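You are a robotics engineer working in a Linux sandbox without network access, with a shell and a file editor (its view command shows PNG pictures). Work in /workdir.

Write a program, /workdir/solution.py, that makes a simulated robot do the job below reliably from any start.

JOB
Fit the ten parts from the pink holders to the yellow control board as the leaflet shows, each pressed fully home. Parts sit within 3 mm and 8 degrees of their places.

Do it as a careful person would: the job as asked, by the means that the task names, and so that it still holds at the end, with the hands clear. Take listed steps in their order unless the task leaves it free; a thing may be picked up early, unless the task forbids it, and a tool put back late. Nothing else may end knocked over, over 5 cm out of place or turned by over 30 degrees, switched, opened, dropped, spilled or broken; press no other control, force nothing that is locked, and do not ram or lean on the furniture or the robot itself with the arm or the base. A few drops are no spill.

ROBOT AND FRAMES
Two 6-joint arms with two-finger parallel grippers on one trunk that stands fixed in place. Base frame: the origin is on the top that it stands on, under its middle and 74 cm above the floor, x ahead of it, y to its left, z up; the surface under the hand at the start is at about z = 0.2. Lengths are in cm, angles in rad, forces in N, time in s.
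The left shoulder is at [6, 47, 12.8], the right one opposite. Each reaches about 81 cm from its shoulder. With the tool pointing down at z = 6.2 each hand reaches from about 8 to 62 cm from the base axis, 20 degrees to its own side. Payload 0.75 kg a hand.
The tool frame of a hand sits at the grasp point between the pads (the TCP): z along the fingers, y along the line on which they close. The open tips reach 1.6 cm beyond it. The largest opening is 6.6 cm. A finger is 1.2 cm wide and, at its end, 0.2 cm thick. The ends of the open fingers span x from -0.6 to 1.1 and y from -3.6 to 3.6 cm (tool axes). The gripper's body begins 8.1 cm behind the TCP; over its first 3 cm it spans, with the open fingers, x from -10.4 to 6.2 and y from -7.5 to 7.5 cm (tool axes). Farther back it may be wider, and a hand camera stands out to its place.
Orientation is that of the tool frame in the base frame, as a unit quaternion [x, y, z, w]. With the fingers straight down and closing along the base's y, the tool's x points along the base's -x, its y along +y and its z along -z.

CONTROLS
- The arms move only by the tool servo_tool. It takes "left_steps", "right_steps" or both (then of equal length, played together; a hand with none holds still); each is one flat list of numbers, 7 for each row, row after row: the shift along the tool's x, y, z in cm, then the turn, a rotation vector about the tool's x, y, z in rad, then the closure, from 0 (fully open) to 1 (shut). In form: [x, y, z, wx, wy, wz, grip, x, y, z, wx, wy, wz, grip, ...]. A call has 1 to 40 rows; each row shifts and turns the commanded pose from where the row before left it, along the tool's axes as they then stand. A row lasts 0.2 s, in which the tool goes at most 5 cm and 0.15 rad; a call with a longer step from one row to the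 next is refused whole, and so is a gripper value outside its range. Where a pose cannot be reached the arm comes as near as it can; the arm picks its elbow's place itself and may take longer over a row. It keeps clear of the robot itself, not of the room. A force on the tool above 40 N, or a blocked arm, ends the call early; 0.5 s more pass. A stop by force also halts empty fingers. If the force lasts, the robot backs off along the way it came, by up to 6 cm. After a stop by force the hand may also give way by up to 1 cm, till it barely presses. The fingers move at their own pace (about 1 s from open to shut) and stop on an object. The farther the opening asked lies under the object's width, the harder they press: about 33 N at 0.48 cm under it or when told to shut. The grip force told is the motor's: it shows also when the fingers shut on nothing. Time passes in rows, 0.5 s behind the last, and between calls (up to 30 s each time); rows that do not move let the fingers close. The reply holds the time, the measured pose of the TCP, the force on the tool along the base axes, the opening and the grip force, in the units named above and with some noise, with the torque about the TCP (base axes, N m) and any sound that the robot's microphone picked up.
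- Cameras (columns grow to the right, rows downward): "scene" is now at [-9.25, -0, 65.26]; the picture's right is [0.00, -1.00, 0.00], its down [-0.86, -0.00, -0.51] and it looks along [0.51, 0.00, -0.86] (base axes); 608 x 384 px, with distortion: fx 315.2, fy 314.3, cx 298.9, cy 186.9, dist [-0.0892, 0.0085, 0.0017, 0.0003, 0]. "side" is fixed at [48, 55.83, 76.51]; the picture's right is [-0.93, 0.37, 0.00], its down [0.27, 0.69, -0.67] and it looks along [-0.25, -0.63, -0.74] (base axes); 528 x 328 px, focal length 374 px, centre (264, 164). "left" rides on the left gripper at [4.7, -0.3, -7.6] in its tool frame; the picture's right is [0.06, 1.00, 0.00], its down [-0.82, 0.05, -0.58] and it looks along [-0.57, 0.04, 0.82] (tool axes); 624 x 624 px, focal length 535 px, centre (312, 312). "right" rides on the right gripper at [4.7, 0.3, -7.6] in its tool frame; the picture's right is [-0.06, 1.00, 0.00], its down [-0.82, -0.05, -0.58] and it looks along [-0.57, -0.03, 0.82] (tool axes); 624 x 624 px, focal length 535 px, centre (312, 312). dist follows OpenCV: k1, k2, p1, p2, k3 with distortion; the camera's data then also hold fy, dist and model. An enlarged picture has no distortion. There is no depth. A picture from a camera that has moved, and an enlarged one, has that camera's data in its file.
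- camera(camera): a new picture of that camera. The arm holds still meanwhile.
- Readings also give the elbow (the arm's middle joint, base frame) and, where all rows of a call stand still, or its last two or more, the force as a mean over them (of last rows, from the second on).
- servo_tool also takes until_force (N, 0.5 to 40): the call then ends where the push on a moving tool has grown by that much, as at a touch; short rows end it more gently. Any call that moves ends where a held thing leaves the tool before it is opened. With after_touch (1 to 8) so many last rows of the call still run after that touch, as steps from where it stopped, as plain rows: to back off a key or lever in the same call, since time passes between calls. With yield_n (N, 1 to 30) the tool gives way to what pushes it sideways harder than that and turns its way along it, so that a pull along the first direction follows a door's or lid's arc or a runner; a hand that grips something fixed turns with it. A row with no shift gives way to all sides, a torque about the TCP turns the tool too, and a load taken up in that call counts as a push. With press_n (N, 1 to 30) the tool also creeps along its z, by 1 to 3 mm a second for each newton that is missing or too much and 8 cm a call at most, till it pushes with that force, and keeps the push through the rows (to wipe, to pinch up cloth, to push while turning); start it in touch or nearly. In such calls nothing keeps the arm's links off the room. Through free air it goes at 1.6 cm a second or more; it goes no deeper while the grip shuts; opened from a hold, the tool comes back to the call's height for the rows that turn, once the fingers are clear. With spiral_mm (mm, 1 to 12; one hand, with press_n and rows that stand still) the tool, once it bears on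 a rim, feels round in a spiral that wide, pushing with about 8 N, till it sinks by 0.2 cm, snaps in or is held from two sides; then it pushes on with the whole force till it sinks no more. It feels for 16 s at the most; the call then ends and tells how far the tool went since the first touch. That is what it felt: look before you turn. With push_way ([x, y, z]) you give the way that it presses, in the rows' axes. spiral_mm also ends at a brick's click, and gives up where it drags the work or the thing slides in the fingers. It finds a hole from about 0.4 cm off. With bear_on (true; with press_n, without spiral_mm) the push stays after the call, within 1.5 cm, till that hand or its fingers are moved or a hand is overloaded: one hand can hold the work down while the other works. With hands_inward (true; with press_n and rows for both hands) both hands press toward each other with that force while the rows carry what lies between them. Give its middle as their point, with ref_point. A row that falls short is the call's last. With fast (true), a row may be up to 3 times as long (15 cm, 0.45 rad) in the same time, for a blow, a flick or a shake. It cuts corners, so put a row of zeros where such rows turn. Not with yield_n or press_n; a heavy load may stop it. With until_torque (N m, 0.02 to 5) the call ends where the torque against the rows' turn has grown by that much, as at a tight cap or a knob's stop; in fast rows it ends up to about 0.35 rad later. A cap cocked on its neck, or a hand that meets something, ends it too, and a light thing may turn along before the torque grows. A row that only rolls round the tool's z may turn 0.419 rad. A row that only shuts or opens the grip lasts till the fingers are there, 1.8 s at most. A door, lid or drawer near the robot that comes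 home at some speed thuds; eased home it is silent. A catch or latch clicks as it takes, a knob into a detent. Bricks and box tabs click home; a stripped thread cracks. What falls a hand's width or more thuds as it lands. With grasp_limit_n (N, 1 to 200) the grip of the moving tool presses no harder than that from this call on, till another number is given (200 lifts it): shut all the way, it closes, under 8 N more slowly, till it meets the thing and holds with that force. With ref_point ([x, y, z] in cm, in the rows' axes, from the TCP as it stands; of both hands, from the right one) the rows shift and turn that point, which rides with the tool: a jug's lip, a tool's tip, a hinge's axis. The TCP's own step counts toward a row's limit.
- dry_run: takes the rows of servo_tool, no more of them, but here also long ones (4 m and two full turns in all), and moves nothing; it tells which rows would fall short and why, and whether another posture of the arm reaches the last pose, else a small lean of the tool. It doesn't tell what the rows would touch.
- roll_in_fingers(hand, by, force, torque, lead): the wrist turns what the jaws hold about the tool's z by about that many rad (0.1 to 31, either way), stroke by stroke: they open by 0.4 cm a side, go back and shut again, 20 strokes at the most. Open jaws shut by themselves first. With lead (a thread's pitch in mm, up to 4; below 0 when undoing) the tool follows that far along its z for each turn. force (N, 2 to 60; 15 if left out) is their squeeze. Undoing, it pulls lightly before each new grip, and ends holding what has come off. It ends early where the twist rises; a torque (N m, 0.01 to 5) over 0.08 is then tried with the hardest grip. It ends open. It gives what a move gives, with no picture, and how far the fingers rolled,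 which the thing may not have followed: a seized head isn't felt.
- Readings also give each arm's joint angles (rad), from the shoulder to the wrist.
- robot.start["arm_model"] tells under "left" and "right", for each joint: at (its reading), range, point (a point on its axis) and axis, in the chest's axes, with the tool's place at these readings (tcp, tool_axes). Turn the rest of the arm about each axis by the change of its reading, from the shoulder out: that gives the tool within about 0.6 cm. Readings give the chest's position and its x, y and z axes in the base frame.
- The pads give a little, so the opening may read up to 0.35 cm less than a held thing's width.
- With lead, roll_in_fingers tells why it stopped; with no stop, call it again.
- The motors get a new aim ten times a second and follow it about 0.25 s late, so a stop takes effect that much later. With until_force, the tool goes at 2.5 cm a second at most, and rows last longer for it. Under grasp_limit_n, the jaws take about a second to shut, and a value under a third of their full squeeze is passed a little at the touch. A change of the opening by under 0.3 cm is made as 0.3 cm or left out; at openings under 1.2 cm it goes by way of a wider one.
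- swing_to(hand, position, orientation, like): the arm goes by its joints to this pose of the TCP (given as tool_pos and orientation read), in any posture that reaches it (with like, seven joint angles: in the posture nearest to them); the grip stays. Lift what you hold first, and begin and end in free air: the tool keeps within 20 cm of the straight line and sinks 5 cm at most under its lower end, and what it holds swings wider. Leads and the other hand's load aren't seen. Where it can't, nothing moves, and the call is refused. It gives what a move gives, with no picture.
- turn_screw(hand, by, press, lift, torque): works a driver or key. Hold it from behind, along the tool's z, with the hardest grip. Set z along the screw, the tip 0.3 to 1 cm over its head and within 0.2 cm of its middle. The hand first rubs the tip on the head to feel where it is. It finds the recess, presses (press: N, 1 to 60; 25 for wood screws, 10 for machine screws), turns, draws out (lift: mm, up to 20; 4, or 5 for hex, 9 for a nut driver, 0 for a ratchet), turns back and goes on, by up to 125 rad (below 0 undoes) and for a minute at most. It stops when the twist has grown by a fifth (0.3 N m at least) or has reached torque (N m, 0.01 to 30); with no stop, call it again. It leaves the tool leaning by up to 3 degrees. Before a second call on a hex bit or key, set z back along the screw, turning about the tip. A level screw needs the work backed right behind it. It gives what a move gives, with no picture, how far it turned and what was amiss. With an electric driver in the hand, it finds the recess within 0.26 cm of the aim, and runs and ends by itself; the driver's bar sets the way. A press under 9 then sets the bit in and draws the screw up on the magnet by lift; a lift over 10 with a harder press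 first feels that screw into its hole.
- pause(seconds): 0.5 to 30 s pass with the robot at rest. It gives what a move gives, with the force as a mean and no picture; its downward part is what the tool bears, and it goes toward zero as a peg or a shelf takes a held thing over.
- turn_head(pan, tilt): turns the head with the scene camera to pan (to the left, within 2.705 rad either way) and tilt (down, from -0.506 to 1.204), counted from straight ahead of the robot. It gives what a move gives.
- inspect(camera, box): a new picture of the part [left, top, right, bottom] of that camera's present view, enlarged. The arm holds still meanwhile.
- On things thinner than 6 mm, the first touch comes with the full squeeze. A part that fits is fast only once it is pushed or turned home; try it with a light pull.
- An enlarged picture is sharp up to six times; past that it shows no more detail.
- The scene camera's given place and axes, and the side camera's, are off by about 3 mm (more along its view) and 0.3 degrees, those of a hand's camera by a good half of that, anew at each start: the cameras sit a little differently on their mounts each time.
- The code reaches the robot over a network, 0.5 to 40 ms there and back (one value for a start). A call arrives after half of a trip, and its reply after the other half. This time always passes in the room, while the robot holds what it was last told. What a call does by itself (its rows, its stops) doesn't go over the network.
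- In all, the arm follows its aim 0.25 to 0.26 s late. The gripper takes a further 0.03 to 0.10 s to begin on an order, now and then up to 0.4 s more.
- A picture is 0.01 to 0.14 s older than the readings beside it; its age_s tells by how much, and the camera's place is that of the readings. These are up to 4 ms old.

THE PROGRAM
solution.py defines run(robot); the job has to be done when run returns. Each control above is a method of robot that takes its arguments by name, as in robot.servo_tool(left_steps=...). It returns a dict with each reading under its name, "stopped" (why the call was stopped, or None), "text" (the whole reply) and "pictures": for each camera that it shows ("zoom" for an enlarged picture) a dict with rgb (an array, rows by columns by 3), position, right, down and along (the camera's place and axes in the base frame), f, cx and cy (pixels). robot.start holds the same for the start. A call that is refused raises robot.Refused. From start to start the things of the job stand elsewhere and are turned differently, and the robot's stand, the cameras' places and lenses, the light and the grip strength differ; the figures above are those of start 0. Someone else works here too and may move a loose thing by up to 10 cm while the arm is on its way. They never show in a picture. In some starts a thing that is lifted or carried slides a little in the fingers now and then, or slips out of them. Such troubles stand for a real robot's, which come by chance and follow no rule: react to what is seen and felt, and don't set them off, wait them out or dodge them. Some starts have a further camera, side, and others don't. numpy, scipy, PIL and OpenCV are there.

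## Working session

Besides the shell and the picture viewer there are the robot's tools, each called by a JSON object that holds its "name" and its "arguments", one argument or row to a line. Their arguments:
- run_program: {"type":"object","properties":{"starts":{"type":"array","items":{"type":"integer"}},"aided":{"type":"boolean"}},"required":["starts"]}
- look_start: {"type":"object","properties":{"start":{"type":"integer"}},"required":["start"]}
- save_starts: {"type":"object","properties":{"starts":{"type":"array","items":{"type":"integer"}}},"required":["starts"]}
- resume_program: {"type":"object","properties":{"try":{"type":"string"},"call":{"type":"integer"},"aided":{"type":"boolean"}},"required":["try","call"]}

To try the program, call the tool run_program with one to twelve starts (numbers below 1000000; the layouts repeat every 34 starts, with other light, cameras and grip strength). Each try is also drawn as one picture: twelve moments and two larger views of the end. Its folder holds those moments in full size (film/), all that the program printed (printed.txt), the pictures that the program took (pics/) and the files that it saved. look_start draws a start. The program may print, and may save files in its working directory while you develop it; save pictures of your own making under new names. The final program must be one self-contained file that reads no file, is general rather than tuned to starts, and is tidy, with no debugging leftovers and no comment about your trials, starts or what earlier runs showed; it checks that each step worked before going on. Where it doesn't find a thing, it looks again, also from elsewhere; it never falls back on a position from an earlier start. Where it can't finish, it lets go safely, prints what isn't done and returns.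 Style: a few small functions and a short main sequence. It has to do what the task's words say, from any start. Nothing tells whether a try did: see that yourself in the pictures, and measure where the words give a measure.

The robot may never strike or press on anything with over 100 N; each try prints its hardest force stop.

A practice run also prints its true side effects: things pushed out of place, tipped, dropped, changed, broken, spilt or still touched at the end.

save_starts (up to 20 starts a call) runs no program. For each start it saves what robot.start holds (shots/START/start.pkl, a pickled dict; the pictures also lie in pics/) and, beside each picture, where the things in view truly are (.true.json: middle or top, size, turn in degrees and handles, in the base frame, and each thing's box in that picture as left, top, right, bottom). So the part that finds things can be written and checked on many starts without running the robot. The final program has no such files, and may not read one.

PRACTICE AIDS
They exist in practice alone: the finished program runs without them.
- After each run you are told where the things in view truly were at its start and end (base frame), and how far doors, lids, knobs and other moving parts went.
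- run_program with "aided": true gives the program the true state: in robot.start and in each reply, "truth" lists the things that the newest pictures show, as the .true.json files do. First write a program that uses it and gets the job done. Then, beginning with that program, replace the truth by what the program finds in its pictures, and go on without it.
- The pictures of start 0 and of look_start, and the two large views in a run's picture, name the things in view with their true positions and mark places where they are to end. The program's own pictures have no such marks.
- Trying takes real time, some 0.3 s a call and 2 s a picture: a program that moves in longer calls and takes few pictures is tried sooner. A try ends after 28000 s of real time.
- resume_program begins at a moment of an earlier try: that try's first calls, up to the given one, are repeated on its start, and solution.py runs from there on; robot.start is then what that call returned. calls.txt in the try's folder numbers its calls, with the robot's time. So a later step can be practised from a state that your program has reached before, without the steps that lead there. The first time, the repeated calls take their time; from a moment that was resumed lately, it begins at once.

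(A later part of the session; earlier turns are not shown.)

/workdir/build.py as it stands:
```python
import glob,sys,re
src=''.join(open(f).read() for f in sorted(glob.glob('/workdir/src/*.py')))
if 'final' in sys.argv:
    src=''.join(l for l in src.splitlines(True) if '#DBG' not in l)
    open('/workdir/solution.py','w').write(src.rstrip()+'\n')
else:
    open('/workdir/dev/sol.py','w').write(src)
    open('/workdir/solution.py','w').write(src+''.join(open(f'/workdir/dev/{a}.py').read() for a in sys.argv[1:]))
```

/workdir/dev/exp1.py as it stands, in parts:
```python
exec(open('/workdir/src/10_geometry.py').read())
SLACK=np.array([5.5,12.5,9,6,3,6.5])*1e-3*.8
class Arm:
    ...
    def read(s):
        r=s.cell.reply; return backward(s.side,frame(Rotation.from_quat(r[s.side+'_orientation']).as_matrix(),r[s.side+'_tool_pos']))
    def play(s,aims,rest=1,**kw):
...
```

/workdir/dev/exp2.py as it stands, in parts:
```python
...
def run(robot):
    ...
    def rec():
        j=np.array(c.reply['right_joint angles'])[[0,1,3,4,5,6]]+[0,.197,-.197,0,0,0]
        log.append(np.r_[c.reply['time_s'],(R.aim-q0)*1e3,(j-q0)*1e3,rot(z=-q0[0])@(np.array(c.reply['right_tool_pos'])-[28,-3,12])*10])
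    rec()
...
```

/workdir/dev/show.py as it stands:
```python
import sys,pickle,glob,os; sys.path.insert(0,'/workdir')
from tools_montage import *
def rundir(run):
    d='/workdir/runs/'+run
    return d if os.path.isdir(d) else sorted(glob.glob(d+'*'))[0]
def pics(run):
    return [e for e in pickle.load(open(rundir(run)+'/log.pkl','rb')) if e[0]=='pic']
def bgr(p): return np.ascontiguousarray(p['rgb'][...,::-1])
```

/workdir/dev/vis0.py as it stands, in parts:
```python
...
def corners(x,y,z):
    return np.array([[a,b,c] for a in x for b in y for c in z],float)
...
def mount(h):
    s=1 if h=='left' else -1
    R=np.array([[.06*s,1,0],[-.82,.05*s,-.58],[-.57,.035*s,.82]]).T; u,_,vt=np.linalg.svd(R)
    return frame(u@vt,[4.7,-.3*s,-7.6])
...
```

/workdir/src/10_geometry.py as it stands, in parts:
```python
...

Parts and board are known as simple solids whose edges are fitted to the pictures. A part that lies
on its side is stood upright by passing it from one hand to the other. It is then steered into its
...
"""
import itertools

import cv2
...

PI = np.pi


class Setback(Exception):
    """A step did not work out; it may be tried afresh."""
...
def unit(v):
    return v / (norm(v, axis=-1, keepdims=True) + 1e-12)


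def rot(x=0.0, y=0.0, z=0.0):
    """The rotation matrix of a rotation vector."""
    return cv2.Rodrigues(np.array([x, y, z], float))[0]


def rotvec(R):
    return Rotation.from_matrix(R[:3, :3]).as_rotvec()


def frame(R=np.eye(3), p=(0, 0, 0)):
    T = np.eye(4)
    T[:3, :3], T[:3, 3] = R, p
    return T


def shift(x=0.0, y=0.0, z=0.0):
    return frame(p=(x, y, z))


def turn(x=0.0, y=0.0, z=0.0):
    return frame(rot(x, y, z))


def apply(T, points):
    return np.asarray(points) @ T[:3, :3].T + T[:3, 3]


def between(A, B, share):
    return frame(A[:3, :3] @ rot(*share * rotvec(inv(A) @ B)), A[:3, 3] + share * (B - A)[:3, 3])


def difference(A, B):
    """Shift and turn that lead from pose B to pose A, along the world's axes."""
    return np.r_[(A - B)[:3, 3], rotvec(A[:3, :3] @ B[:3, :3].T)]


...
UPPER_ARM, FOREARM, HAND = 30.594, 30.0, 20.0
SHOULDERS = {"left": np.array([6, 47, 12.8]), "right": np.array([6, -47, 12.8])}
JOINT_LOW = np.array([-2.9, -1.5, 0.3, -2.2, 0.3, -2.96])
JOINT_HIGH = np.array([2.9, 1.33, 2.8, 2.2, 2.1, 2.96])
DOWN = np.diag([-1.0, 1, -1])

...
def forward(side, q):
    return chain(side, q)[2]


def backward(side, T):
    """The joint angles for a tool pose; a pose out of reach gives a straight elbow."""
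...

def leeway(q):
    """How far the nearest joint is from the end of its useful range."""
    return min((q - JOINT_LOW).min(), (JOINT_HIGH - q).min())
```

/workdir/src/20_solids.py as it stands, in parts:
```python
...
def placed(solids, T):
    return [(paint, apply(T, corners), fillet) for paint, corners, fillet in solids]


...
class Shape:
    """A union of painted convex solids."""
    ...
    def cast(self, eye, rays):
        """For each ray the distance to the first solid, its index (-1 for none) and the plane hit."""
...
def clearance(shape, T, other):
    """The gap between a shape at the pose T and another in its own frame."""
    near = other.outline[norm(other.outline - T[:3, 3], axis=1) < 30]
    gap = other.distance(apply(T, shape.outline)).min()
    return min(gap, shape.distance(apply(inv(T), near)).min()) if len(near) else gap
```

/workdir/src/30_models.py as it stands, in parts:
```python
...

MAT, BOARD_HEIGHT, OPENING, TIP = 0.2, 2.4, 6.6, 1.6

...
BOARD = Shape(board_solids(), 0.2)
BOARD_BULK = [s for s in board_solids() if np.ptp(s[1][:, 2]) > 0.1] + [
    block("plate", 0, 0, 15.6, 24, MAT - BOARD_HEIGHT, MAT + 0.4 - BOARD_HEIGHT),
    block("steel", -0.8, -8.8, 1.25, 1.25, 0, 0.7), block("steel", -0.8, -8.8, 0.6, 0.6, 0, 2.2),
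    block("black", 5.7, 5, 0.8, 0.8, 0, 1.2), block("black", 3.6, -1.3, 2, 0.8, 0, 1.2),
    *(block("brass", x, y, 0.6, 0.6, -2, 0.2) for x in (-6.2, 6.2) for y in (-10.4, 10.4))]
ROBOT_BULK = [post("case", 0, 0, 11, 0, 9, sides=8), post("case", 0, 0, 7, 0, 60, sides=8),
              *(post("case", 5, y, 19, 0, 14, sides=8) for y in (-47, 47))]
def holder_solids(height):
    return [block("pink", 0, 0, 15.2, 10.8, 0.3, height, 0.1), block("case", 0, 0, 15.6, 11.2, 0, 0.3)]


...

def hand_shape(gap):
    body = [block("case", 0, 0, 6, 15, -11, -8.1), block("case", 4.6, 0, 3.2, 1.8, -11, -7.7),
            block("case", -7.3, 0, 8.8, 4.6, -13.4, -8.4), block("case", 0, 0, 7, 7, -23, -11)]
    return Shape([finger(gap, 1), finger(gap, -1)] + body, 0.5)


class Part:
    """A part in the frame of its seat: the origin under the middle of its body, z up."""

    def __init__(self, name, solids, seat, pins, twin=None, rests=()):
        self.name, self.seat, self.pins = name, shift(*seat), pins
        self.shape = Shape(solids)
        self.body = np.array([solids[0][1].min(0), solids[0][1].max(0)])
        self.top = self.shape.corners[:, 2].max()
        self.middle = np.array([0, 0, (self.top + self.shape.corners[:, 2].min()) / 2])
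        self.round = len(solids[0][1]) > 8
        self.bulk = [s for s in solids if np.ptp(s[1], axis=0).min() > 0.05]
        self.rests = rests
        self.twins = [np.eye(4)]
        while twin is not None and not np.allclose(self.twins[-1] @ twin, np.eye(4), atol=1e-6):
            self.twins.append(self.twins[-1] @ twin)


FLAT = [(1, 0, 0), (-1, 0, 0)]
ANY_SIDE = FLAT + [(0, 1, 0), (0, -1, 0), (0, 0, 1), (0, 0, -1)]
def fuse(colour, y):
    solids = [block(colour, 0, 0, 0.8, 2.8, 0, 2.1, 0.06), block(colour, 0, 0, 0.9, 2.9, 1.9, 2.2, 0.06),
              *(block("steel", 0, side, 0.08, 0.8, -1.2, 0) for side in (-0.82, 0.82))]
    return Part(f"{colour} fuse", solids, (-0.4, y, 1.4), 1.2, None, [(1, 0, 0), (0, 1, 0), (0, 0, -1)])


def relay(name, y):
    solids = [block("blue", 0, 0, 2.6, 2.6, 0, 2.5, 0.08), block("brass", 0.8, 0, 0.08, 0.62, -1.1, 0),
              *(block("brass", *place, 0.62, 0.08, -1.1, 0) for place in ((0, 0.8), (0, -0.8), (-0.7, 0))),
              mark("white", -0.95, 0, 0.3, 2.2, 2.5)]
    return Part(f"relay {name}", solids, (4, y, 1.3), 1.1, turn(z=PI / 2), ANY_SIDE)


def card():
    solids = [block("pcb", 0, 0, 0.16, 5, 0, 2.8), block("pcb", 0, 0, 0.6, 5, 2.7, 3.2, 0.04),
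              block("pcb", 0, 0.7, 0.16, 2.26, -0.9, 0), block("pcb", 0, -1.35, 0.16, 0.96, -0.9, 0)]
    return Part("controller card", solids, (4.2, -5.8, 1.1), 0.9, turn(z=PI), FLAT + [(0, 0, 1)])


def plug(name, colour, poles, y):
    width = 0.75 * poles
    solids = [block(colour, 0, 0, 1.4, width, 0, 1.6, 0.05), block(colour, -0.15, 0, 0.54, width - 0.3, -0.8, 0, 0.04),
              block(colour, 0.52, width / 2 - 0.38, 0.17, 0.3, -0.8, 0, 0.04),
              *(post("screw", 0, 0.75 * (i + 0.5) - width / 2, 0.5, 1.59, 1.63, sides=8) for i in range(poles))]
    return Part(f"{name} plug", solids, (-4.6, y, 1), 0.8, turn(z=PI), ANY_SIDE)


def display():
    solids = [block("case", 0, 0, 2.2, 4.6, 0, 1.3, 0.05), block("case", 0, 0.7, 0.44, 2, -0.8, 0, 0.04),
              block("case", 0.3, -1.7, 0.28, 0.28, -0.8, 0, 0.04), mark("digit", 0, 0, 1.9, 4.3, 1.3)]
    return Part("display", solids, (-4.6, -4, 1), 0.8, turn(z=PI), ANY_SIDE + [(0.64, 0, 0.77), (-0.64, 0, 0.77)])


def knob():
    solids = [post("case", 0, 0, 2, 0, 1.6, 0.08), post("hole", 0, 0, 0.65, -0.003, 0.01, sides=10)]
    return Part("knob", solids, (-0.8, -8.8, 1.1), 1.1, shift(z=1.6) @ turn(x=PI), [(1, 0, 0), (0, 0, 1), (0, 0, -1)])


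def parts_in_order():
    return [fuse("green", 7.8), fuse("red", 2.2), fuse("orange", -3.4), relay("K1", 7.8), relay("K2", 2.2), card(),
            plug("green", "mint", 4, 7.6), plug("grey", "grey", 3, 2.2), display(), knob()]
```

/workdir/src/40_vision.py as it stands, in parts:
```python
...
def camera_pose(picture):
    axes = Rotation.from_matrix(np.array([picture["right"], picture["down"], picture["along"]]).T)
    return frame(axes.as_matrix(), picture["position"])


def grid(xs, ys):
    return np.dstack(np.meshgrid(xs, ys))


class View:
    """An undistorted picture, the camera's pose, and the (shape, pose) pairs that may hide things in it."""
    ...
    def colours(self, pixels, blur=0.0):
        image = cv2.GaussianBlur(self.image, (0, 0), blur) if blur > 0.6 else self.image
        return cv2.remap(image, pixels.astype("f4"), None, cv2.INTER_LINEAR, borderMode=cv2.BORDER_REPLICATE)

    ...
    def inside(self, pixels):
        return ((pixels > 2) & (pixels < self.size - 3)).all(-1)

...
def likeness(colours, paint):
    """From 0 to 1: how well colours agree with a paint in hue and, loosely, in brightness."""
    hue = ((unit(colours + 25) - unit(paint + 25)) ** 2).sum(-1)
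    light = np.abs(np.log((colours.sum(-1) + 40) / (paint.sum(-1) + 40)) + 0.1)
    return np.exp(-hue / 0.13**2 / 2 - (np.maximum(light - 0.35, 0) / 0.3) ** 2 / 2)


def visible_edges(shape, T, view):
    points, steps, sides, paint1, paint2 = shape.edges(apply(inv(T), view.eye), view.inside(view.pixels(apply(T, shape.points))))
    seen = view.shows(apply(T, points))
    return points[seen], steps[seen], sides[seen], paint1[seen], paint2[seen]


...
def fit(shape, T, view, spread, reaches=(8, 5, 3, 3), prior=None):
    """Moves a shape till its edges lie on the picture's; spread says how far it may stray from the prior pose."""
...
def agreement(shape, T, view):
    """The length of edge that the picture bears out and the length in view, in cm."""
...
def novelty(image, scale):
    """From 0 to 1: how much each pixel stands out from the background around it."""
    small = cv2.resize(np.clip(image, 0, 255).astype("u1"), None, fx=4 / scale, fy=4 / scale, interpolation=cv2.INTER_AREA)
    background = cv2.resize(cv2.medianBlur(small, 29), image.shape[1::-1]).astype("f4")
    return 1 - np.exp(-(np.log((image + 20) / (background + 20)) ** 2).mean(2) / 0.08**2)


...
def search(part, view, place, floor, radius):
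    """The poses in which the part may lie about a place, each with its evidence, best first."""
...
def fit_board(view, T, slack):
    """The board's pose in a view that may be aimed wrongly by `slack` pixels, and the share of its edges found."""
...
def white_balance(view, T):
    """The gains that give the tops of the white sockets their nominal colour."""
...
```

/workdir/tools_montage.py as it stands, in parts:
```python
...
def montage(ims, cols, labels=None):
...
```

```bash
cd /workdir; sed -i 's/MAT, BOARD_HEIGHT, OPENING, TIP = 0.2, 2.4, 6.6, 1.6/MAT, BOARD_HEIGHT, OPENING, TIP = 0.2, 2.56, 6.6, 1.6/' src/30_models.py
python3 - <<'E'
import re
s=open('/workdir/src/30_models.py').read()
s=s.replace('''    def __init__(self, name, solids, seat, pins, twin=None, rests=()):
        self.name, self.seat, self.pins = name, shift(*seat), pins
        self.shape = Shape(solids)
        self.body = np.array([solids[0][1].min(0), solids[0][1].max(0)])
        self.top = self.shape.corners[:, 2].max()
        self.middle = np.array([0, 0, (self.top + self.shape.corners[:, 2].min()) / 2])
        self.round = len(solids[0][1]) > 8
        self.bulk = [s for s in solids if np.ptp(s[1], axis=0).min() > 0.05]
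        self.rests = rests
        self.twins = [np.eye(4)]
        while twin is not None and not np.allclose(self.twins[-1] @ twin, np.eye(4), atol=1e-6):
            self.twins.append(self.twins[-1] @ twin)
''','''    def __init__(self, name, solids, seat, pins, rests, twins=(), spins=1, sunk=0.0):
        """pins: how deep it enters its socket; rests: the directions that may point up when it lies loose;
        twins: other poses that look nearly alike; spins: in how many ways it fits; sunk: its depth in a holder."""
        self.name, self.seat, self.pins, self.rests, self.sunk = name, shift(*seat), pins, rests, sunk
        self.shape, self.twins = Shape(solids), [np.eye(4), *twins]
        self.spins, self.round = [turn(z=2 * PI * k / spins) for k in range(spins)], spins > 2
        low, high = self.shape.corners.min(0), self.shape.corners.max(0)
        self.body, self.middle = np.array([*(high - low)[:2], high[2]]), (low + high) / 2
        self.bulk = [solid for solid in solids if np.ptp(solid[1], axis=0).min() > 0.05]
''')
s=s.replace('1.2, None, [(1, 0, 0), (0, 1, 0), (0, 0, -1)])','1.2, [(1, 0, 0), (0, 1, 0), (0, 0, -1)], spins=2)')
s=s.replace('1.1, turn(z=PI / 2), ANY_SIDE)','1.1, ANY_SIDE, [turn(z=k * PI / 2) for k in (1, 2, 3)])')
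s=s.replace('0.9, turn(z=PI), FLAT + [(0, 0, 1)])','0.9, FLAT + [(0, 0, 1)], [turn(z=PI)], sunk=1.4)')
s=s.replace('0.8, turn(z=PI), ANY_SIDE)','0.8, ANY_SIDE, [turn(z=PI)])')
s=s.replace('0.8, turn(z=PI), ANY_SIDE + [(0.64, 0, 0.77), (-0.64, 0, 0.77)])','0.8, ANY_SIDE + [(0.64, 0, 0.77), (-0.64, 0, 0.77)], [turn(z=PI)])')
s=s.replace('''    return Part("knob", solids, (-0.8, -8.8, 1.1), 1.1, shift(z=1.6) @ turn(x=PI), [(1, 0, 0), (0, 0, 1), (0, 0, -1)])''','''    rests = [(1, 0, 0), (0, 0, 1), (0, 0, -1)]
    return Part("knob", solids, (-0.8, -8.8, 1.1), 1.1, rests, [shift(z=1.6) @ turn(x=PI)], spins=12)''')
s=s.replace('def hand_shape(gap):','@functools.lru_cache(None)\ndef hand_shape(gap):')
open('/workdir/src/30_models.py','w').write(s)
s=open('/workdir/src/10_geometry.py').read()
s=s.replace('import itertools\n','import functools\nimport itertools\n').replace('PI = np.pi\n','import dbg #DBG\nPI = np.pi\n')
s=s.replace('''def leeway(q):
    """How far the nearest joint is from the end of its useful range."""
    return min((q - JOINT_LOW).min(), (JOINT_HIGH - q).min())
''','''def leeway(side, q):
    """How far the nearest joint is from the end of its useful range, or the right elbow from the wall beside it."""
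    elbow = SHOULDERS[side][1] + (UPPER_ARM * np.sin(q[1]) - 6) * np.sin(q[0])
    return min((q - JOINT_LOW).min(), (JOINT_HIGH - q).min(), (elbow - WALL) / 10)
''').replace('DOWN = np.diag','WALL = -53.3\nDOWN = np.diag')
open('/workdir/src/10_geometry.py','w').write(s)
E
cat > src/50_arm.py <<'E'
# ---------------------------------------------------------------- one arm

SLACK = np.array([3, 9, 4, 2.5, 1.5, 5]) * 1e-3
STILL = np.array([0.5, 0.6, 1, 2, 2, 4]) * 1e-3
PARKED = {"left": frame(DOWN, (24, 36, 20)), "right": frame(DOWN, (30, -36, 20))}


class Arm:
    """Works in true poses: it makes up for the joints' zero errors, their sag and their friction."""

    def __init__(self, cell, side):
        self.cell, self.side = cell, side
        self.offset, self.base, self.bias = np.zeros(6), np.zeros(3), np.array([0, -0.009, 0, 0, 0, 0])
        self.aim = self.joints()
        self.given_mount = self.mount = inv(self.pose()) @ camera_pose(cell.robot.start["pictures"][side])
        self.grip, self.gain, self.held = 0.0, np.ones(3), None

    @property
    def other(self):
        return self.cell.arms["left" if self.side == "right" else "right"]

    @property
    def gap(self):
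        return self.cell.reply[self.side + "_finger_gap"]

    @property
    def hand(self):
        return hand_shape(round(self.gap, 1))

    def joints(self):
        reply = self.cell.reply
        R = Rotation.from_quat(reply[self.side + "_orientation"]).as_matrix()
        return backward(self.side, frame(R, reply[self.side + "_tool_pos"])) + self.offset

    def pose(self, q=None):
        return shift(*self.base) @ forward(self.side, self.joints() if q is None else q)

    def solve(self, T):
        return backward(self.side, shift(*-self.base) @ T)

    def leeway(self, T):
        return leeway(self.side, self.solve(T) - self.offset)

    def play(self, aims, rest=1, **options):
        """Sends the joints through these aims."""
        rows = []
        for aim in aims:
            for count in itertools.count(1):
                poses = [forward(self.side, self.aim + (aim - self.aim) * k / count) for k in range(count + 1)]
                steps = [inv(a) @ b for a, b in zip(poses, poses[1:])]
                if all(norm(step[:3, 3]) < 3.5 and np.trace(step) > 2 + 2 * np.cos(0.14) for step in steps):
                    break
            rows += [[*step[:3, 3], *rotvec(step), self.grip] for step in steps]
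            self.aim = aim
        rows += [[0] * 6 + [self.grip]] * rest
        for first in range(0, len(rows), 40):
            numbers = [float(number) for row in rows[first:first + 40] for number in row]
            self.cell.reply = self.cell.robot.servo_tool(**{self.side + "_steps": numbers}, **options)
            dbg.moved(self) #DBG
            if self.cell.reply["stopped"]:
                self.aim = self.joints() - self.offset
                return False
        return True

    def open(self, gap):
        self.grip = float(np.clip(1 - gap / OPENING, 0, 1))
        self.play([])

    def glide(self, goal, pace=1.0, learn=True):
        """Goes straight to a pose, `pace` cm a row. Learns from where it comes to rest, unless it touches."""
        start, target = self.pose(), self.solve(goal)
        way, change = difference(goal, start), target - self.joints()
        count = int(max(norm(way[:3]) / pace, norm(way[3:]) / 0.1)) + 1
        moving, lead = np.abs(change) > STILL, self.bias + SLACK * np.sign(change) - self.offset
        done = self.play([np.where(moving, self.solve(between(start, goal, (k + 1) / count)) + lead, self.aim)
                          for k in range(count)])
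        if done and learn:
            self.bias = self.bias + 0.5 * moving * np.clip(target - self.joints(), -0.015, 0.015)
        return done

    def settle(self, goal, tolerance, pace=1.0):
        """Glides to a pose and corrects what is left, a few times at most."""
        for _ in range(6):
            if not self.glide(goal, pace):
                raise Setback(f"the {self.side} arm met something")
            if norm(difference(goal, self.pose())[:3]) < tolerance:
                break

    def room(self, T, hand):
        """The least gap between the hand at this pose and the table, the things on it and the other hand."""
        gaps = [apply(T, hand.corners)[:, 2].min() - MAT, clearance(hand, T, self.cell.world)]
        relative = inv(self.other.pose()) @ T
        return min(gaps + [clearance(hand, relative, self.other.hand)] * bool(norm(relative[:3, 3]) < 40))

    def travel(self, goal):
        """Goes by the joints to a pose in free air, by a detour where the direct way is not clear."""
        start, margin = self.pose(), 3.0 if self.held else 1.5
        needed = min(margin, self.room(start, self.hand) - 0.3, self.room(goal, self.hand) - 0.3)
        high = [shift(z=max(2, 14 - T[2, 3])) @ T for T in (start, goal)]
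        middle = frame(DOWN, (24, SHOULDERS[self.side][1] / 3, 18))
        best = None
        for stops in ([], high[:1], high[1:], high, [middle], [high[0], middle, high[1]]):
            path = [self.joints()] + [self.solve(T) for T in stops + [goal]]
            samples = np.vstack([np.linspace(a, b, 3 + int(np.abs(b - a) @ [20, 20, 15, 8, 8, 4]))[1:]
                                 for a, b in zip(path, path[1:])])
            if min(leeway(self.side, q - self.offset) for q in samples) < min(-0.05, leeway(self.side, self.aim) - 0.02):
                continue
            room = min(self.room(self.pose(q), self.hand) for q in samples)
            best = (room, path) if best is None or room > best[0] else best
            if room >= needed:
                break
        if best is None or best[0] < min(needed, 0.5):
            raise Setback(f"no clear way for the {self.side} arm")
        if not self.play([q - self.offset + self.bias for q in best[1][1:]], rest=2):
            raise Setback(f"the {self.side} arm met something")

    def park(self):
        if norm(difference(self.pose(), PARKED[self.side])[:3]) > 4:
            self.travel(PARKED[self.side])

    def view(self, target=None, zoom=1.0):
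        """A picture of the hand camera, enlarged about a point."""
        robot, picture = self.cell.robot, self.cell.robot.start["pictures"][self.side]
        if zoom > 1:
            local = apply(inv(self.pose() @ self.mount), target)
            reply = robot.inspect(camera=self.side, box=zoom_box(picture, local, zoom))
        else:
            reply = robot.camera(camera=self.side)
        picture = next(iter(reply["pictures"].values()))
        q = backward(self.side, camera_pose(picture) @ inv(self.given_mount)) + self.offset
        blockers = [(self.hand, self.pose(q)), (self.other.hand, self.other.pose())]
        view = View(picture, self.pose(q) @ self.mount, self.gain, blockers)
        view.joints, view.tool = q, self.pose(q)
        dbg.shot(view, picture, reply, self) #DBG
        return view

    def viewpoint(self, target, heading, slant, distance):
        """The tool pose from which the hand camera looks at a point, with this heading and slant from the vertical."""
        R = rot(z=heading) @ DOWN @ rot(y=0.61 - slant)
        return frame(R, target - R @ (self.mount[:3, 3] + distance * self.mount[:3, 2]))

    def look(self, target, heading, slant=0.6, distance=17.0, points=None):
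        """Brings the camera as near to the wanted viewpoint as it can get while it sees the points well."""
        options = []
        for swing, tilt, back in itertools.product(np.arange(-8, 8) * PI / 8, (0.1, 0.35, 0.6, 0.85), (0, 5)):
            T = self.viewpoint(target, heading + swing, tilt, distance + back)
            if self.leeway(T) > 0.03:
                options.append((abs(swing) + 1.5 * abs(tilt - slant) + 0.15 * back, T))
        best = (np.inf, None)
        for cost, T in sorted(options, key=lambda option: option[0]):
            if cost < best[0] and self.room(T, self.hand) > 1.8:
                if points is not None:
                    eye = (T @ self.mount)[:3, 3]
                    cost += 8 * np.mean(self.cell.world.cast(eye, unit(points - eye))[0] < norm(points - eye, axis=1) - 0.3)
                best = (cost, T) if cost < best[0] else best
        if best[1] is None:
            raise Setback(f"the {self.side} hand cannot look there")
        self.travel(best[1])

    def calibrate(self):
        """Finds the joints' zero errors from views of the board."""
        board, sign, sights, gains = self.cell.board, np.sign(SHOULDERS[self.side][1]), [], []
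        for heading, slant, distance, y in ((0, 0.6, 26, 0), (-1.5, 0.8, 22, -2), (-1.2, 0.35, 20, 4), (-2.8, 0.6, 19, 3),
                                            (1.5, 0.6, 19, 3), (0.2, 0.85, 18, 5), (0, 0.45, 17, -3)):
            self.look(apply(board, [0, sign * y, 0]), sign * heading, slant, distance)
            view = self.view()
            T, share = fit_board(view, board, 96 if len(sights) < 3 else 48)
            dbg.draw("calibrate", view, [(BOARD, T)], share, difference(T, board)) #DBG
            if share > 0.25:
                gains.append(white_balance(view, T) * self.gain)
                self.gain = np.median(gains, axis=0)
                sights.append((view.joints - self.offset, board @ inv(T) @ view.pose))
                self.adjust(sights)
        if len(sights) < 4:
            raise Setback(f"the {self.side} camera did not make out the board")

    def adjust(self, sights):
        """Fits the zero errors, the base and the camera mount to pairs of joint readings and true camera poses."""
        def misfit(values):
            self.offset, self.base = values[:6], values[6:9]
            self.mount = self.given_mount @ frame(rot(*values[12:]), values[9:12])
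            errors = [difference(self.pose(q + self.offset) @ self.mount @ shift(z=12), seen @ shift(z=12)) for q, seen in sights]
            return np.r_[np.ravel(errors / np.repeat([0.1, 0.004], 3)), values / np.repeat([0.05, 0.05, 0.25, 0.15, 0.003], 3)]
        residue = misfit(least_squares(misfit, np.zeros(15), loss="soft_l1", f_scale=2, x_scale="jac").x)
        dbg.say("adjust", self.offset * 1e3, self.base, difference(self.mount, self.given_mount)[:3], np.abs(residue[:-15]).reshape(-1, 6).max(0)) #DBG


def zoom_box(picture, local, zoom):
    """The box of a camera's picture that is enlarged about a point, given in the camera's axes."""
    flat, size = local[:2] / local[2], np.array(picture["rgb"].shape[1::-1])
    k1, k2 = picture.get("dist", (0, 0))[:2]
    pixel = flat * (1 + k1 * (flat @ flat) + k2 * (flat @ flat) ** 2) * picture["f"] + [picture["cx"], picture["cy"]]
    corner = np.clip(pixel - size / zoom / 2, 0, size - size / zoom)
    return [int(value) for value in (*corner, *(corner + size / zoom))]


E
cat > src/60_cell.py <<'E'
# ---------------------------------------------------------------- the table as the scene camera sees it

MAP_SCALE = 6
MAP = grid(np.arange(5, 62, 1 / MAP_SCALE), np.arange(-46, 44, 1 / MAP_SCALE))


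class Cell:
    """The robot and what is known of the table."""

    def __init__(self, robot, parts):
        self.robot, self.reply, self.parts = robot, robot.start, parts
        self.board, self.correction, self.gain = None, np.eye(4), np.ones(3)
        self.scenery, self.loose, self.fitted = [], {}, []
        self.arms = {side: Arm(self, side) for side in SHOULDERS}
        self.rebuild()

    def rebuild(self, without=()):
        """Gathers all that is in the way, leaving out some of the loose parts."""
        solids = ROBOT_BULK + self.scenery + (placed(BOARD_BULK, self.board) if self.board is not None else [])
        for part in self.fitted:
            solids += placed(part.bulk, self.board @ part.seat)
        for part, T in self.loose.items():
            solids += placed(part.bulk, T) * (part not in without)
        self.world = Shape(solids, 0.7)

    def view(self, target, zoom):
        local = apply(inv(self.correction @ camera_pose(self.overview)), target)
        reply = self.robot.inspect(camera="scene", box=zoom_box(self.overview, local, zoom))
        picture = reply["pictures"]["zoom"]
        view = View(picture, self.correction @ camera_pose(picture), self.gain)
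        dbg.shot(view, picture, reply, None) #DBG
        return view

    def photograph(self):
        """Maps the table's colours, as seen from above, with both arms out of the way."""
        for arm in self.arms.values():
            arm.park()
        self.views = [self.view(np.array([x, y, 0]), 2.4) for x in (18, 44) for y in (-22, 20)]
        self.eye = self.views[0].eye

    def chart(self, height):
        points, chart = np.dstack([MAP, np.full(MAP.shape[:2], height)]), np.zeros(MAP.shape[:2] + (3,), "f4")
        for view in self.views:
            pixels = view.pixels(points)
            chart[view.inside(pixels)] = view.colours(pixels)[view.inside(pixels)]
        return chart

    def charted(self, points, height):
        """The cells of a chart in which points appear."""
        flat = self.eye + (points - self.eye) * (height - self.eye[2]) / np.minimum(points[:, 2:] - self.eye[2], -5)
        return ((flat[:, :2] - MAP[0, 0]) * MAP_SCALE).round().astype("i4")

    def find_board(self):
        for arm in self.arms.values():
            arm.park()
        self.reply = self.robot.turn_head(pan=0.0, tilt=1.0)
        self.overview = self.robot.camera(camera="scene")["pictures"]["scene"]
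        self.photograph()
        chart = self.chart(BOARD_HEIGHT)
        yellow = (np.minimum(chart[..., 0], chart[..., 1]) > 2 * chart[..., 2] + 15).astype("f4")
        column, row = cv2.minMaxLoc(cv2.blur(yellow, (14 * MAP_SCALE, 22 * MAP_SCALE)))[3]
        T = shift(*MAP[row, column], BOARD_HEIGHT)
        for _ in range(2):
            view = self.view(T[:3, 3], 4)
            T, share = fit_board(view, T, 48)
            self.gain = self.gain * white_balance(view, T)
        dbg.draw("board", view, [(BOARD, T)], share, self.gain, T[:3, 3]) #DBG
        if share < 0.25:
            raise Setback("the control board is not to be seen")
        sight = T[:3, 3] - self.eye
        self.board = frame(rot(z=rotvec(T)[2]), self.eye + sight * (BOARD_HEIGHT - self.eye[2]) / sight[2])
        self.correction = self.board @ inv(T) @ self.correction

    def survey(self):
        """Takes new pictures of the table and finds the holders and leaflets."""
        self.photograph()
        self.scenery = self.find_holders() + self.find_leaflets()
        self.rebuild()

    def find_holders(self):
        chart, solids = self.chart(2.3), []
        red, green, blue = chart.transpose(2, 0, 1)
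        pink = (red > 1.17 * green) & (blue > 0.85 * green) & (red < 1.7 * green) & (red > 90)
        for outline in cv2.findContours(pink.astype("u1"), cv2.RETR_EXTERNAL, cv2.CHAIN_APPROX_SIMPLE)[0]:
            if cv2.contourArea(outline) > 80 * MAP_SCALE**2:
                centre, size, angle = cv2.minAreaRect(outline)
                yaw = np.radians(angle) + PI / 2 * (size[1] > size[0])
                T = frame(rot(z=yaw), [*MAP[0, 0] + np.array(centre) / MAP_SCALE + [0.5, 0], MAT])
                view = min(self.views, key=lambda view: norm(view.pixels(T[:3, 3]) - view.size / 2))
                fits = [(shape, fit(shape, T, view, (1, 1, 0.02, 0.003, 0.003, 0.1), (12, 8, 5, 3))) for shape in HOLDERS]
                shape, T = max(fits, key=lambda pair: agreement(*pair, view)[0])
                dbg.draw("holder", view, [(shape, T)], T[:3, 3], np.degrees(rotvec(T)[2]), shape.corners[:, 2].max()) #DBG
                solids += placed(shape.solids, T)
        return solids

    def find_leaflets(self):
        """Wedges that lean back from where white paper meets the darker mats."""
        light = self.chart(MAT).min(2)
        step = cv2.blur(np.clip(np.roll(light, -3, 1) - np.roll(light, 3, 1), -60, 60), (1, 7 * MAP_SCALE))
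        foot = (step > 30) & (MAP[..., 0] > 40)
        first = np.where(foot.any(1), foot.argmax(1), -99)
        solids = []
        for rows in np.split(np.arange(len(first)), np.flatnonzero(np.abs(np.diff(first)) > 3) + 1):
            if len(rows) > 3 * MAP_SCALE and first[rows[0]] > 0:
                line = np.polyfit(MAP[rows, 0, 1], MAP[0, first[rows], 0], 1)
                ends = MAP[rows[0], 0, 1] - 1.5, MAP[rows[-1], 0, 1] + 1.5
                solids.append(("white", np.array([[np.polyval(line, y) + back, y, z] for y in ends
                                                  for back, z in ((0, 0), (13, 27), (21, 0))]), 0.0))
                dbg.say("leaflet", np.polyval(line, ends), np.array(ends)) #DBG
        return solids

    def support(self, place):
        """The point under a place, and the point behind it as the scene camera sees it, whichever it rests on."""
        ray = unit(place - self.eye)
        depth, hit, _ = self.world.cast(self.eye + 40 * ray, ray[None])
        spot = self.eye + (40 + depth[0]) * ray
        return spot[2] if hit[0] >= 0 and spot[2] > 1.5 else MAT

    def candidates(self, part, count):
        """The places at which something of the part's colour stands out, likeliest first."""
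        paint, chart = part.shape.paint[0], self.chart(1.2)
        known = np.zeros(chart.shape[:2], "u1")
        for solid, colour in zip(self.world.solids, self.world.paint):
            if solid[0] == "white" or likeness(colour, paint) > 0.3:
                cv2.fillConvexPoly(known, cv2.convexHull(self.charted(solid[1], 1.2)), 1)
        known = cv2.dilate(known | (chart.sum(2) == 0), np.ones((5, 5)))
        like = np.max([likeness(chart, colour) for colour in part.shape.paint[[0, -1]][:1 + (part.name == "display")]], axis=0)
        score = cv2.GaussianBlur(like * novelty(chart, MAP_SCALE) * (1 - known), (0, 0), 0.7 * MAP_SCALE)
        places = []
        while len(places) < count:
            _, best, _, (column, row) = cv2.minMaxLoc(score)
            if best < 0.08:
                break
            places.append((best, np.array([*MAP[row, column], 1.2])))
            cv2.circle(score, (column, row), 3 * MAP_SCALE, 0, -1)
        return places

    def sightings(self, part, count=4):
        """The poses that the part may have at each candidate place, as (evidence, pose), best first."""
        found = []
        for score, place in self.candidates(part, count):
            floor = self.support(place)
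            place = self.eye + (place - self.eye) * (floor + 1 - self.eye[2]) / (place[2] - self.eye[2])
            view = self.view(place, 6)
            view.blockers = [(self.world, np.eye(4))]
            found.append(search(part, view, place, floor, 1.6)[0])
            dbg.draw("sighting " + part.name, view, [(part.shape, found[-1][1])], score, found[-1][0], place) #DBG
        return sorted(found, key=lambda entry: -entry[0])


E
cat >> src/30_models.py <<'E'
HOLDERS = [Shape(holder_solids(height), 0.3) for height in (1.8, 2.4)]


E
cat > dev/dbg.py <<'E'
import numpy as np, cv2, os, pickle, time, sys
np.set_printoptions(suppress=True,precision=2,linewidth=200)
state=dict(n=0,pic=0,truth=None,calls=0,t=0,t0=time.time(),last=None); ON=True; SAVE=True
def fmt(a):
    if isinstance(a,(float,np.floating)): return f'{a:.2f}'
    return str(a)
def say(*a):
    line=f"[{state['calls']} {state['t']:.0f}s {time.time()-state['t0']:.0f}r] "+' '.join(fmt(x) for x in a)
    if SAVE: open('dbg.txt','a').write(line+'\n')
    else: print(line)
def moved(arm):
    r=arm.cell.reply; state['calls']+=1; state['t']=r['time_s']
    head=r['text'].split('time_s')[0].strip()
    extra=[l for l in r['text'].splitlines() if not l.startswith(('time_s','left','right','chest','head pan'))]
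    if r['stopped'] or extra: say('REPLY',arm.side,r['stopped'],extra)
def shot(view,picture,reply,arm):
    state['calls']+=1; state['pic']+=1; view.rgb=picture['rgb']; view.id=state['calls']; view.picture=picture; view.arm=arm
    view.truth=reply.get('truth')
def draw(tag,view,things,*a):
    say(f'#{state["n"]}',tag,*a)
    if not ON: return
    import __main__
    from sol import visible_edges,apply
    shape,T=things[0]; u=view.pixels(apply(T,shape.corners)); lo,hi=u.min(0),u.max(0)
    c=(lo+hi)/2; half=max((hi-lo).max()*.75,40)
    if half>250: c,half=view.size/2,max(view.size)/2
    S=400; k=S/2/half; M=np.array([[k,0,S/2-k*c[0]],[0,k,S/2-k*c[1]]])
    img=cv2.warpAffine(np.clip(view.image[...,::-1]*1.15,0,255).astype('u1'),M,(S,S),flags=cv2.INTER_LINEAR)
    for (shape,T),col in zip(things,((255,0,255),(255,255,0),(0,255,255))):
        for p in view.pixels(apply(T,visible_edges(shape,T,view)[0]))@M[:,:2].T+M[:,2]: cv2.circle(img,tuple(np.round(p*8).astype(int)),5,col,-1,cv2.LINE_AA,3)
    lab=f'{state["n"]} {tag} '+' '.join(fmt(x) for x in a[:2])
    cv2.putText(img,lab,(3,14),0,.45,(0,0,0),3); cv2.putText(img,lab,(3,14),0,.45,(0,255,255),1)
    os.makedirs('ov',exist_ok=True); cv2.imwrite(f'ov/{state["n"]:03d}.jpg',img)
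    if SAVE:
        p={k:v for k,v in view.picture.items() if k!='rgb'}; arm=view.arm
        rec=dict(tag=tag,picture=p,jpg=cv2.imencode('.png',view.rgb)[1],pose=view.pose,gain=view.image.mean((0,1))/view.rgb.mean((0,1)),T=[t for _,t in things],args=a,truth=view.truth,
          blockers=[(s.solids,t) for s,t in view.blockers],side=arm and arm.side,gap=arm and arm.gap,tool=getattr(view,'tool',None),joints=getattr(view,'joints',None),id=view.id)
        pickle.dump(rec,open(f'ov/{state["n"]:03d}.pkl','wb'))
    state['n']+=1
E
cat > dev/ov.py <<'E'
"""usage: ov.py RUN n n-m ...  -> tmp/a.png"""
import sys; sys.path.insert(0,'/workdir/dev')
from show import *
d=rundir(sys.argv[1]); ids=[]
for a in sys.argv[2:]:
    if a[0].isdigit(): ids+=list(range(int(a.split('-')[0]),int(a.split('-')[-1])+1))
    else: ids+=[int(l.split('#')[1].split()[0]) for l in open(d+'/dbg.txt') if '#' in l and a in l]
ims=[cv2.imread(f'{d}/ov/{i:03d}.jpg') for i in ids]; ims=[i for i in ims if i is not None]
if len(ims)>20: ims=[cv2.resize(i,(266,266),interpolation=cv2.INTER_AREA) for i in ims]
cv2.imwrite('/workdir/tmp/a.png',montage(ims,min(len(ims),4 if len(ims)<=12 else 5 if len(ims)<=20 else 7)))
E
cat > dev/e_survey.py <<'E'
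def run(robot):
    cell = Cell(robot, parts_in_order())
    cell.find_board(); cell.survey()
    for part in cell.parts:
        cell.sightings(part)
    for arm in cell.arms.values():
        arm.calibrate(); arm.park()
E
python3 build.py e_survey; sed -i '1i import sys; sys.path.insert(0,"/workdir/dev") #DBG' src/10_geometry.py; python3 build.py e_survey; python3 -c "import solution"
```

```text
(no output)
```

{"name": "run_program", "arguments": {
  "starts": [0],
  "aided": true
}}

```text
start 0: the program ran to its end; ended at 85 s after 82 calls; force stops 0; side effects: none; picture: runs/013_start0/film.png
truly, at the start (base frame, cm): blue plug-in relay middle [16.7, 26.5, 1.5], turned 164.0 degrees; blue plug-in relay middle [41.0, 16.5, 1.5], turned 138.0 degrees; green controller card middle [30.3, -24.9, 3.2], turned -97.0 degrees; green blade fuse middle [39.9, 1.3, 0.6], turned -152.0 degrees; red blade fuse middle [38.0, -11.1, 0.6], turned 173.0 degrees; orange blade fuse middle [47.6, 20.1, 0.6], turned 26.0 degrees; green terminal plug middle [17.3, 19.0, 0.9], turned 148.0 degrees; grey terminal plug middle [36.4, 7.5, 0.9], turned -50.0 degrees; red display module middle [40.5, -28.4, 1.3], turned 128.0 degrees; black knob middle [32.9, -19.9, 2.8], turned 33.0 degrees; pink parts holder middle [24.9, -24.2, 1.4], turned -97.0 degrees; pink parts holder middle [28.5, 19.5, 1.1], turned -90.0 degrees; control board leaflet middle [54.9, -8.7, 13.4], turned -87.0 degrees; brass thumb nut middle [23.4, 32.2, 0.9], turned 90.0 degrees; ferrite bar middle [30.5, 41.0, 0.7], turned -94.0 degrees; copper secondary coil middle [21.6, 41.0, 1.2], turned -86.0 degrees
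truly, at the end (base frame, cm): blue plug-in relay middle [16.7, 26.5, 1.5], turned 164.0 degrees; blue plug-in relay middle [41.0, 16.5, 1.5], turned 138.0 degrees; green controller card middle [30.3, -24.9, 3.2], turned -97.0 degrees; green blade fuse middle [39.9, 1.3, 0.6], turned -152.0 degrees; red blade fuse middle [38.0, -11.1, 0.6], turned 173.0 degrees; orange blade fuse middle [47.6, 20.1, 0.6], turned 26.0 degrees; green terminal plug middle [17.3, 19.0, 0.9], turned 148.0 degrees; grey terminal plug middle [36.4, 7.5, 0.9], turned -50.0 degrees; red display module middle [40.5, -28.4, 1.3], turned 128.0 degrees; black knob middle [32.9, -19.9, 2.8], turned 33.0 degrees; brass thumb nut middle [23.4, 32.2, 0.9], turned 90.0 degrees; copper secondary coil middle [21.6, 41.0, 1.2], turned -86.0 degrees; ferrite bar middle [30.5, 41.0, 0.7], turned -94.0 degrees; pink parts holder middle [24.9, -24.2, 1.4], turned -97.0 degrees; pink parts holder middle [28.5, 19.5, 1.1], turned -90.0 degrees; transformer foot plate middle [23.0, 55.0, 4.2], turned -90.0 degrees
```

```bash
cd /workdir; cat runs/013_start0/dbg.txt | cut -c1-200; python3 dev/ov.py 013 0-34
```

```text
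[8 5s 5r] #0 board 0.55 [1.07 1.06 1.05] [27.55 -1.84  2.46]
[12 5s 7r] #1 holder [28.51 19.57  0.2 ] 0.35 1.80
[12 5s 7r] #2 holder [ 25.17 -23.91   0.2 ] 172.84 1.80
[12 5s 7r] leaflet [46.6  44.36] [-31.33  16.33]
[12 5s 7r] leaflet [61.5 61.5] [13.5  36.17]
[12 5s 7r] leaflet [44.18 43.92] [33.33 45.33]
[13 5s 7r] #3 sighting green fuse 0.73 -0.00 [39.33  2.    1.2 ]
[14 5s 8r] #4 sighting green fuse 0.37 -0.74 [17.5 19.   1.2]
[15 5s 9r] #5 sighting green fuse 0.32 -0.59 [ 31.49 -26.08   3.  ]
[16 5s 10r] #6 sighting green fuse 0.21 -0.30 [ 31.65 -23.16   3.  ]
[17 5s 11r] #7 sighting red fuse 0.74 -0.00 [ 38.   -10.17   1.2 ]
[18 5s 11r] #8 sighting red fuse 0.20 -3.85 [21.33 43.83  1.2 ]
[19 5s 12r] #9 sighting red fuse 0.16 -4.77 [24.33 43.67  1.2 ]
[20 5s 13r] #10 sighting red fuse 0.15 5.11 [47.5 19.5  1.2]
[21 5s 14r] #11 sighting orange fuse 0.78 5.07 [47.5 19.5  1.2]
[22 5s 14r] #12 sighting orange fuse 0.53 -0.73 [21.33 43.83  1.2 ]
[23 5s 15r] #13 sighting orange fuse 0.45 -1.76 [24.33 43.67  1.2 ]
[24 5s 16r] #14 sighting orange fuse 0.42 -2.12 [21.   40.33  1.2 ]
[25 5s 17r] #15 sighting relay K1 0.73 11.13 [16.67 27.33  1.2 ]
[26 5s 18r] #16 sighting relay K1 0.62 0.16 [42.   16.33  1.2 ]
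[27 5s 19r] #17 sighting relay K1 0.10 0.15 [39.  16.   1.2]
[28 5s 20r] #18 sighting relay K2 0.73 11.16 [16.67 27.33  1.2 ]
[29 5s 21r] #19 sighting relay K2 0.62 0.16 [42.   16.33  1.2 ]
[30 5s 22r] #20 sighting relay K2 0.10 0.15 [39.  16.   1.2]
[31 5s 23r] #21 sighting controller card 0.69 -0.00 [39.33  2.    1.2 ]
[32 5s 24r] #22 sighting controller card 0.49 -4.31 [17.33 18.67  1.2 ]
[33 5s 25r] #23 sighting controller card 0.46 6.25 [ 31.49 -26.24   3.  ]
[34 5s 25r] #24 sighting controller card 0.30 5.56 [ 31.81 -23.33   3.  ]
[35 5s 27r] #25 sighting green plug 0.92 22.47 [17.5 19.   1.2]
[36 5s 28r] #26 sighting green plug 0.72 -2.48 [26.83 43.83  1.2 ]
[37 5s 28r] #27 sighting green plug 0.67 -0.00 [39.17  2.    1.2 ]
[38 5s 29r] #28 sighting green plug 0.67 0.51 [26.83 40.67  1.2 ]
[39 5s 31r] #29 sighting grey plug 0.87 2.53 [15.   38.83  1.2 ]
[40 5s 31r] #30 sighting grey plug 0.85 3.98 [30.5  43.83  1.2 ]
[41 5s 32r] #31 sighting grey plug 0.84 3.35 [30.33 39.67  1.2 ]
[42 5s 33r] #32 sighting grey plug 0.81 4.00 [25.67 26.67  1.2 ]
[43 5s 34r] #33 sighting display 0.96 21.72 [ 40.67 -27.83   1.2 ]
[44 5s 36r] #34 sighting display 0.81 6.79 [ 46.5 -46.    1.2]
[45 5s 37r] #35 sighting display 0.81 9.92 [29.83 38.33  1.2 ]
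[46 5s 38r] #36 sighting display 0.76 8.74 [30.   43.83  1.2 ]
[47 5s 39r] #37 sighting knob 0.96 4.67 [ 40.67 -27.83   1.2 ]
[48 5s 40r] #38 sighting knob 0.81 3.93 [ 46.5 -46.    1.2]
[49 5s 40r] #39 sighting knob 0.81 3.42 [29.83 38.33  1.2 ]
[50 5s 41r] #40 sighting knob 0.76 3.42 [30.   43.83  1.2 ]
[52 28s 44r] #41 calibrate 0.44 [-1.54  0.91  0.41 -0.01  0.06  0.06]
[52 28s 44r] adjust [-16.72  22.87  -4.52  65.13 -21.43  46.39] [ 0.02 -0.02 -0.01] [-0.01 -0.01  0.  ] [0.03 0.03 0.02 0.01 0.07 0.06]
[54 31s 46r] #42 calibrate 0.53 [ 0.05  0.31 -0.    0.    0.01  0.  ]
[54 31s 46r] adjust [-19.85  21.87  -6.72  66.34 -20.8   44.02] [-0.01 -0.03 -0.09] [-0.13  0.02  0.06] [0.26 0.44 0.24 0.19 0.59 0.07]
[56 34s 48r] #43 calibrate 0.51 [ 0.15 -0.1  -0.08  0.   -0.   -0.  ]
[56 34s 48r] adjust [-16.92  21.61 -10.74  64.88 -16.23  47.06] [-0.1  -0.03 -0.13] [-0.09 -0.02  0.14] [0.61 0.78 0.38 0.36 0.86 0.13]
[58 37s 50r] #44 calibrate 0.46 [ 0.03  0.09 -0.1  -0.    0.    0.  ]
[58 37s 51r] adjust [-17.76  18.62  -6.6   65.32 -17.9   46.29] [-0.08 -0.1  -0.12] [-0.11  0.02  0.14] [0.67 0.66 0.78 0.42 0.78 0.14]
[60 45s 55r] #45 calibrate 0.48 [-0.05  0.04 -0.06  0.    0.    0.  ]
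[60 45s 55r] adjust [-17.82  16.61  -4.3   65.44 -18.49  46.32] [-0.06 -0.14 -0.13] [-0.1   0.01  0.15] [0.66 0.74 0.65 0.48 0.76 0.16]
[62 48s 57r] #46 calibrate 0.40 [-0.13 -0.07  0.07 -0.   -0.   -0.  ]
[62 48s 57r] adjust [-17.24  15.07  -4.69  65.12 -16.05  46.39] [-0.05 -0.17 -0.18] [-0.11  0.01  0.2 ] [0.73 0.55 0.72 0.48 0.8  0.83]
[64 51s 59r] #47 calibrate 0.57 [-0.    0.03 -0.03  0.    0.    0.  ]
[64 51s 59r] adjust [-16.56  14.03  -4.58  65.14 -15.56  47.31] [-0.08 -0.2  -0.21] [-0.1   0.02  0.21] [0.67 0.53 0.66 0.59 0.75 0.87]
[67 59s 64r] #48 calibrate 0.46 [-1.21  0.61 -0.09  0.04  0.02 -0.06]
[67 59s 64r] adjust [ -8.12  13.44 -15.6  -31.37  37.86 -66.17] [0.05 0.05 0.04] [-0.02  0.01 -0.01] [0.07 0.07 0.07 0.13 0.05 0.08]
[69 62s 66r] #49 calibrate 0.48 [-0.1  -0.28  0.09  0.   -0.01  0.  ]
[69 62s 66r] adjust [ -4.86  18.7  -26.16 -30.93  45.88 -62.29] [ 0.13  0.05 -0.03] [-0.06 -0.09  0.03] [0.14 0.33 0.55 0.22 0.33 0.34]
[71 64s 68r] #50 calibrate 0.49 [-0.17 -0.13 -0.03  0.    0.01 -0.  ]
[71 64s 68r] adjust [ -0.52  17.58 -21.56 -32.65  41.54 -57.81] [ 0.28  0.07 -0.01] [-0.08 -0.13 -0.05] [0.65 0.59 0.68 0.24 0.69 0.34]
[73 68s 71r] #51 calibrate 0.32 [-0.05 -0.13 -0.05  0.   -0.   -0.  ]
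[73 68s 71r] adjust [  0.52  15.96 -18.86 -32.43  40.63 -57.22] [0.35 0.15 0.01] [-0.05 -0.17 -0.05] [0.49 0.47 0.62 0.26 0.59 0.25]
[75 75s 76r] #52 calibrate 0.55 [-0.07 -0.11 -0.1  -0.   -0.   -0.  ]
[75 75s 76r] adjust [  1.14  12.02 -14.53 -32.1   40.1  -56.72] [ 0.44  0.25 -0.02] [-0.03 -0.14 -0.03] [0.47 0.69 0.58 0.25 0.56 0.23]
[77 79s 78r] #53 calibrate 0.52 [-0.08  0.05  0.03 -0.   -0.   -0.  ]
[77 79s 79r] adjust [  2.57   9.78 -11.15 -31.76  38.67 -55.34] [ 0.54  0.25 -0.  ] [-0.04 -0.14 -0.01] [0.5  0.5  0.54 0.35 0.58 0.23]
[79 81s 81r] #54 calibrate 0.54 [ 0.   -0.05 -0.07  0.    0.   -0.  ]
[79 81s 81r] adjust [  4.23   8.12  -9.03 -31.83  38.41 -53.64] [ 0.63  0.27 -0.01] [-0.04 -0.13 -0.01] [0.4  0.53 0.44 0.44 0.43 0.23]
```

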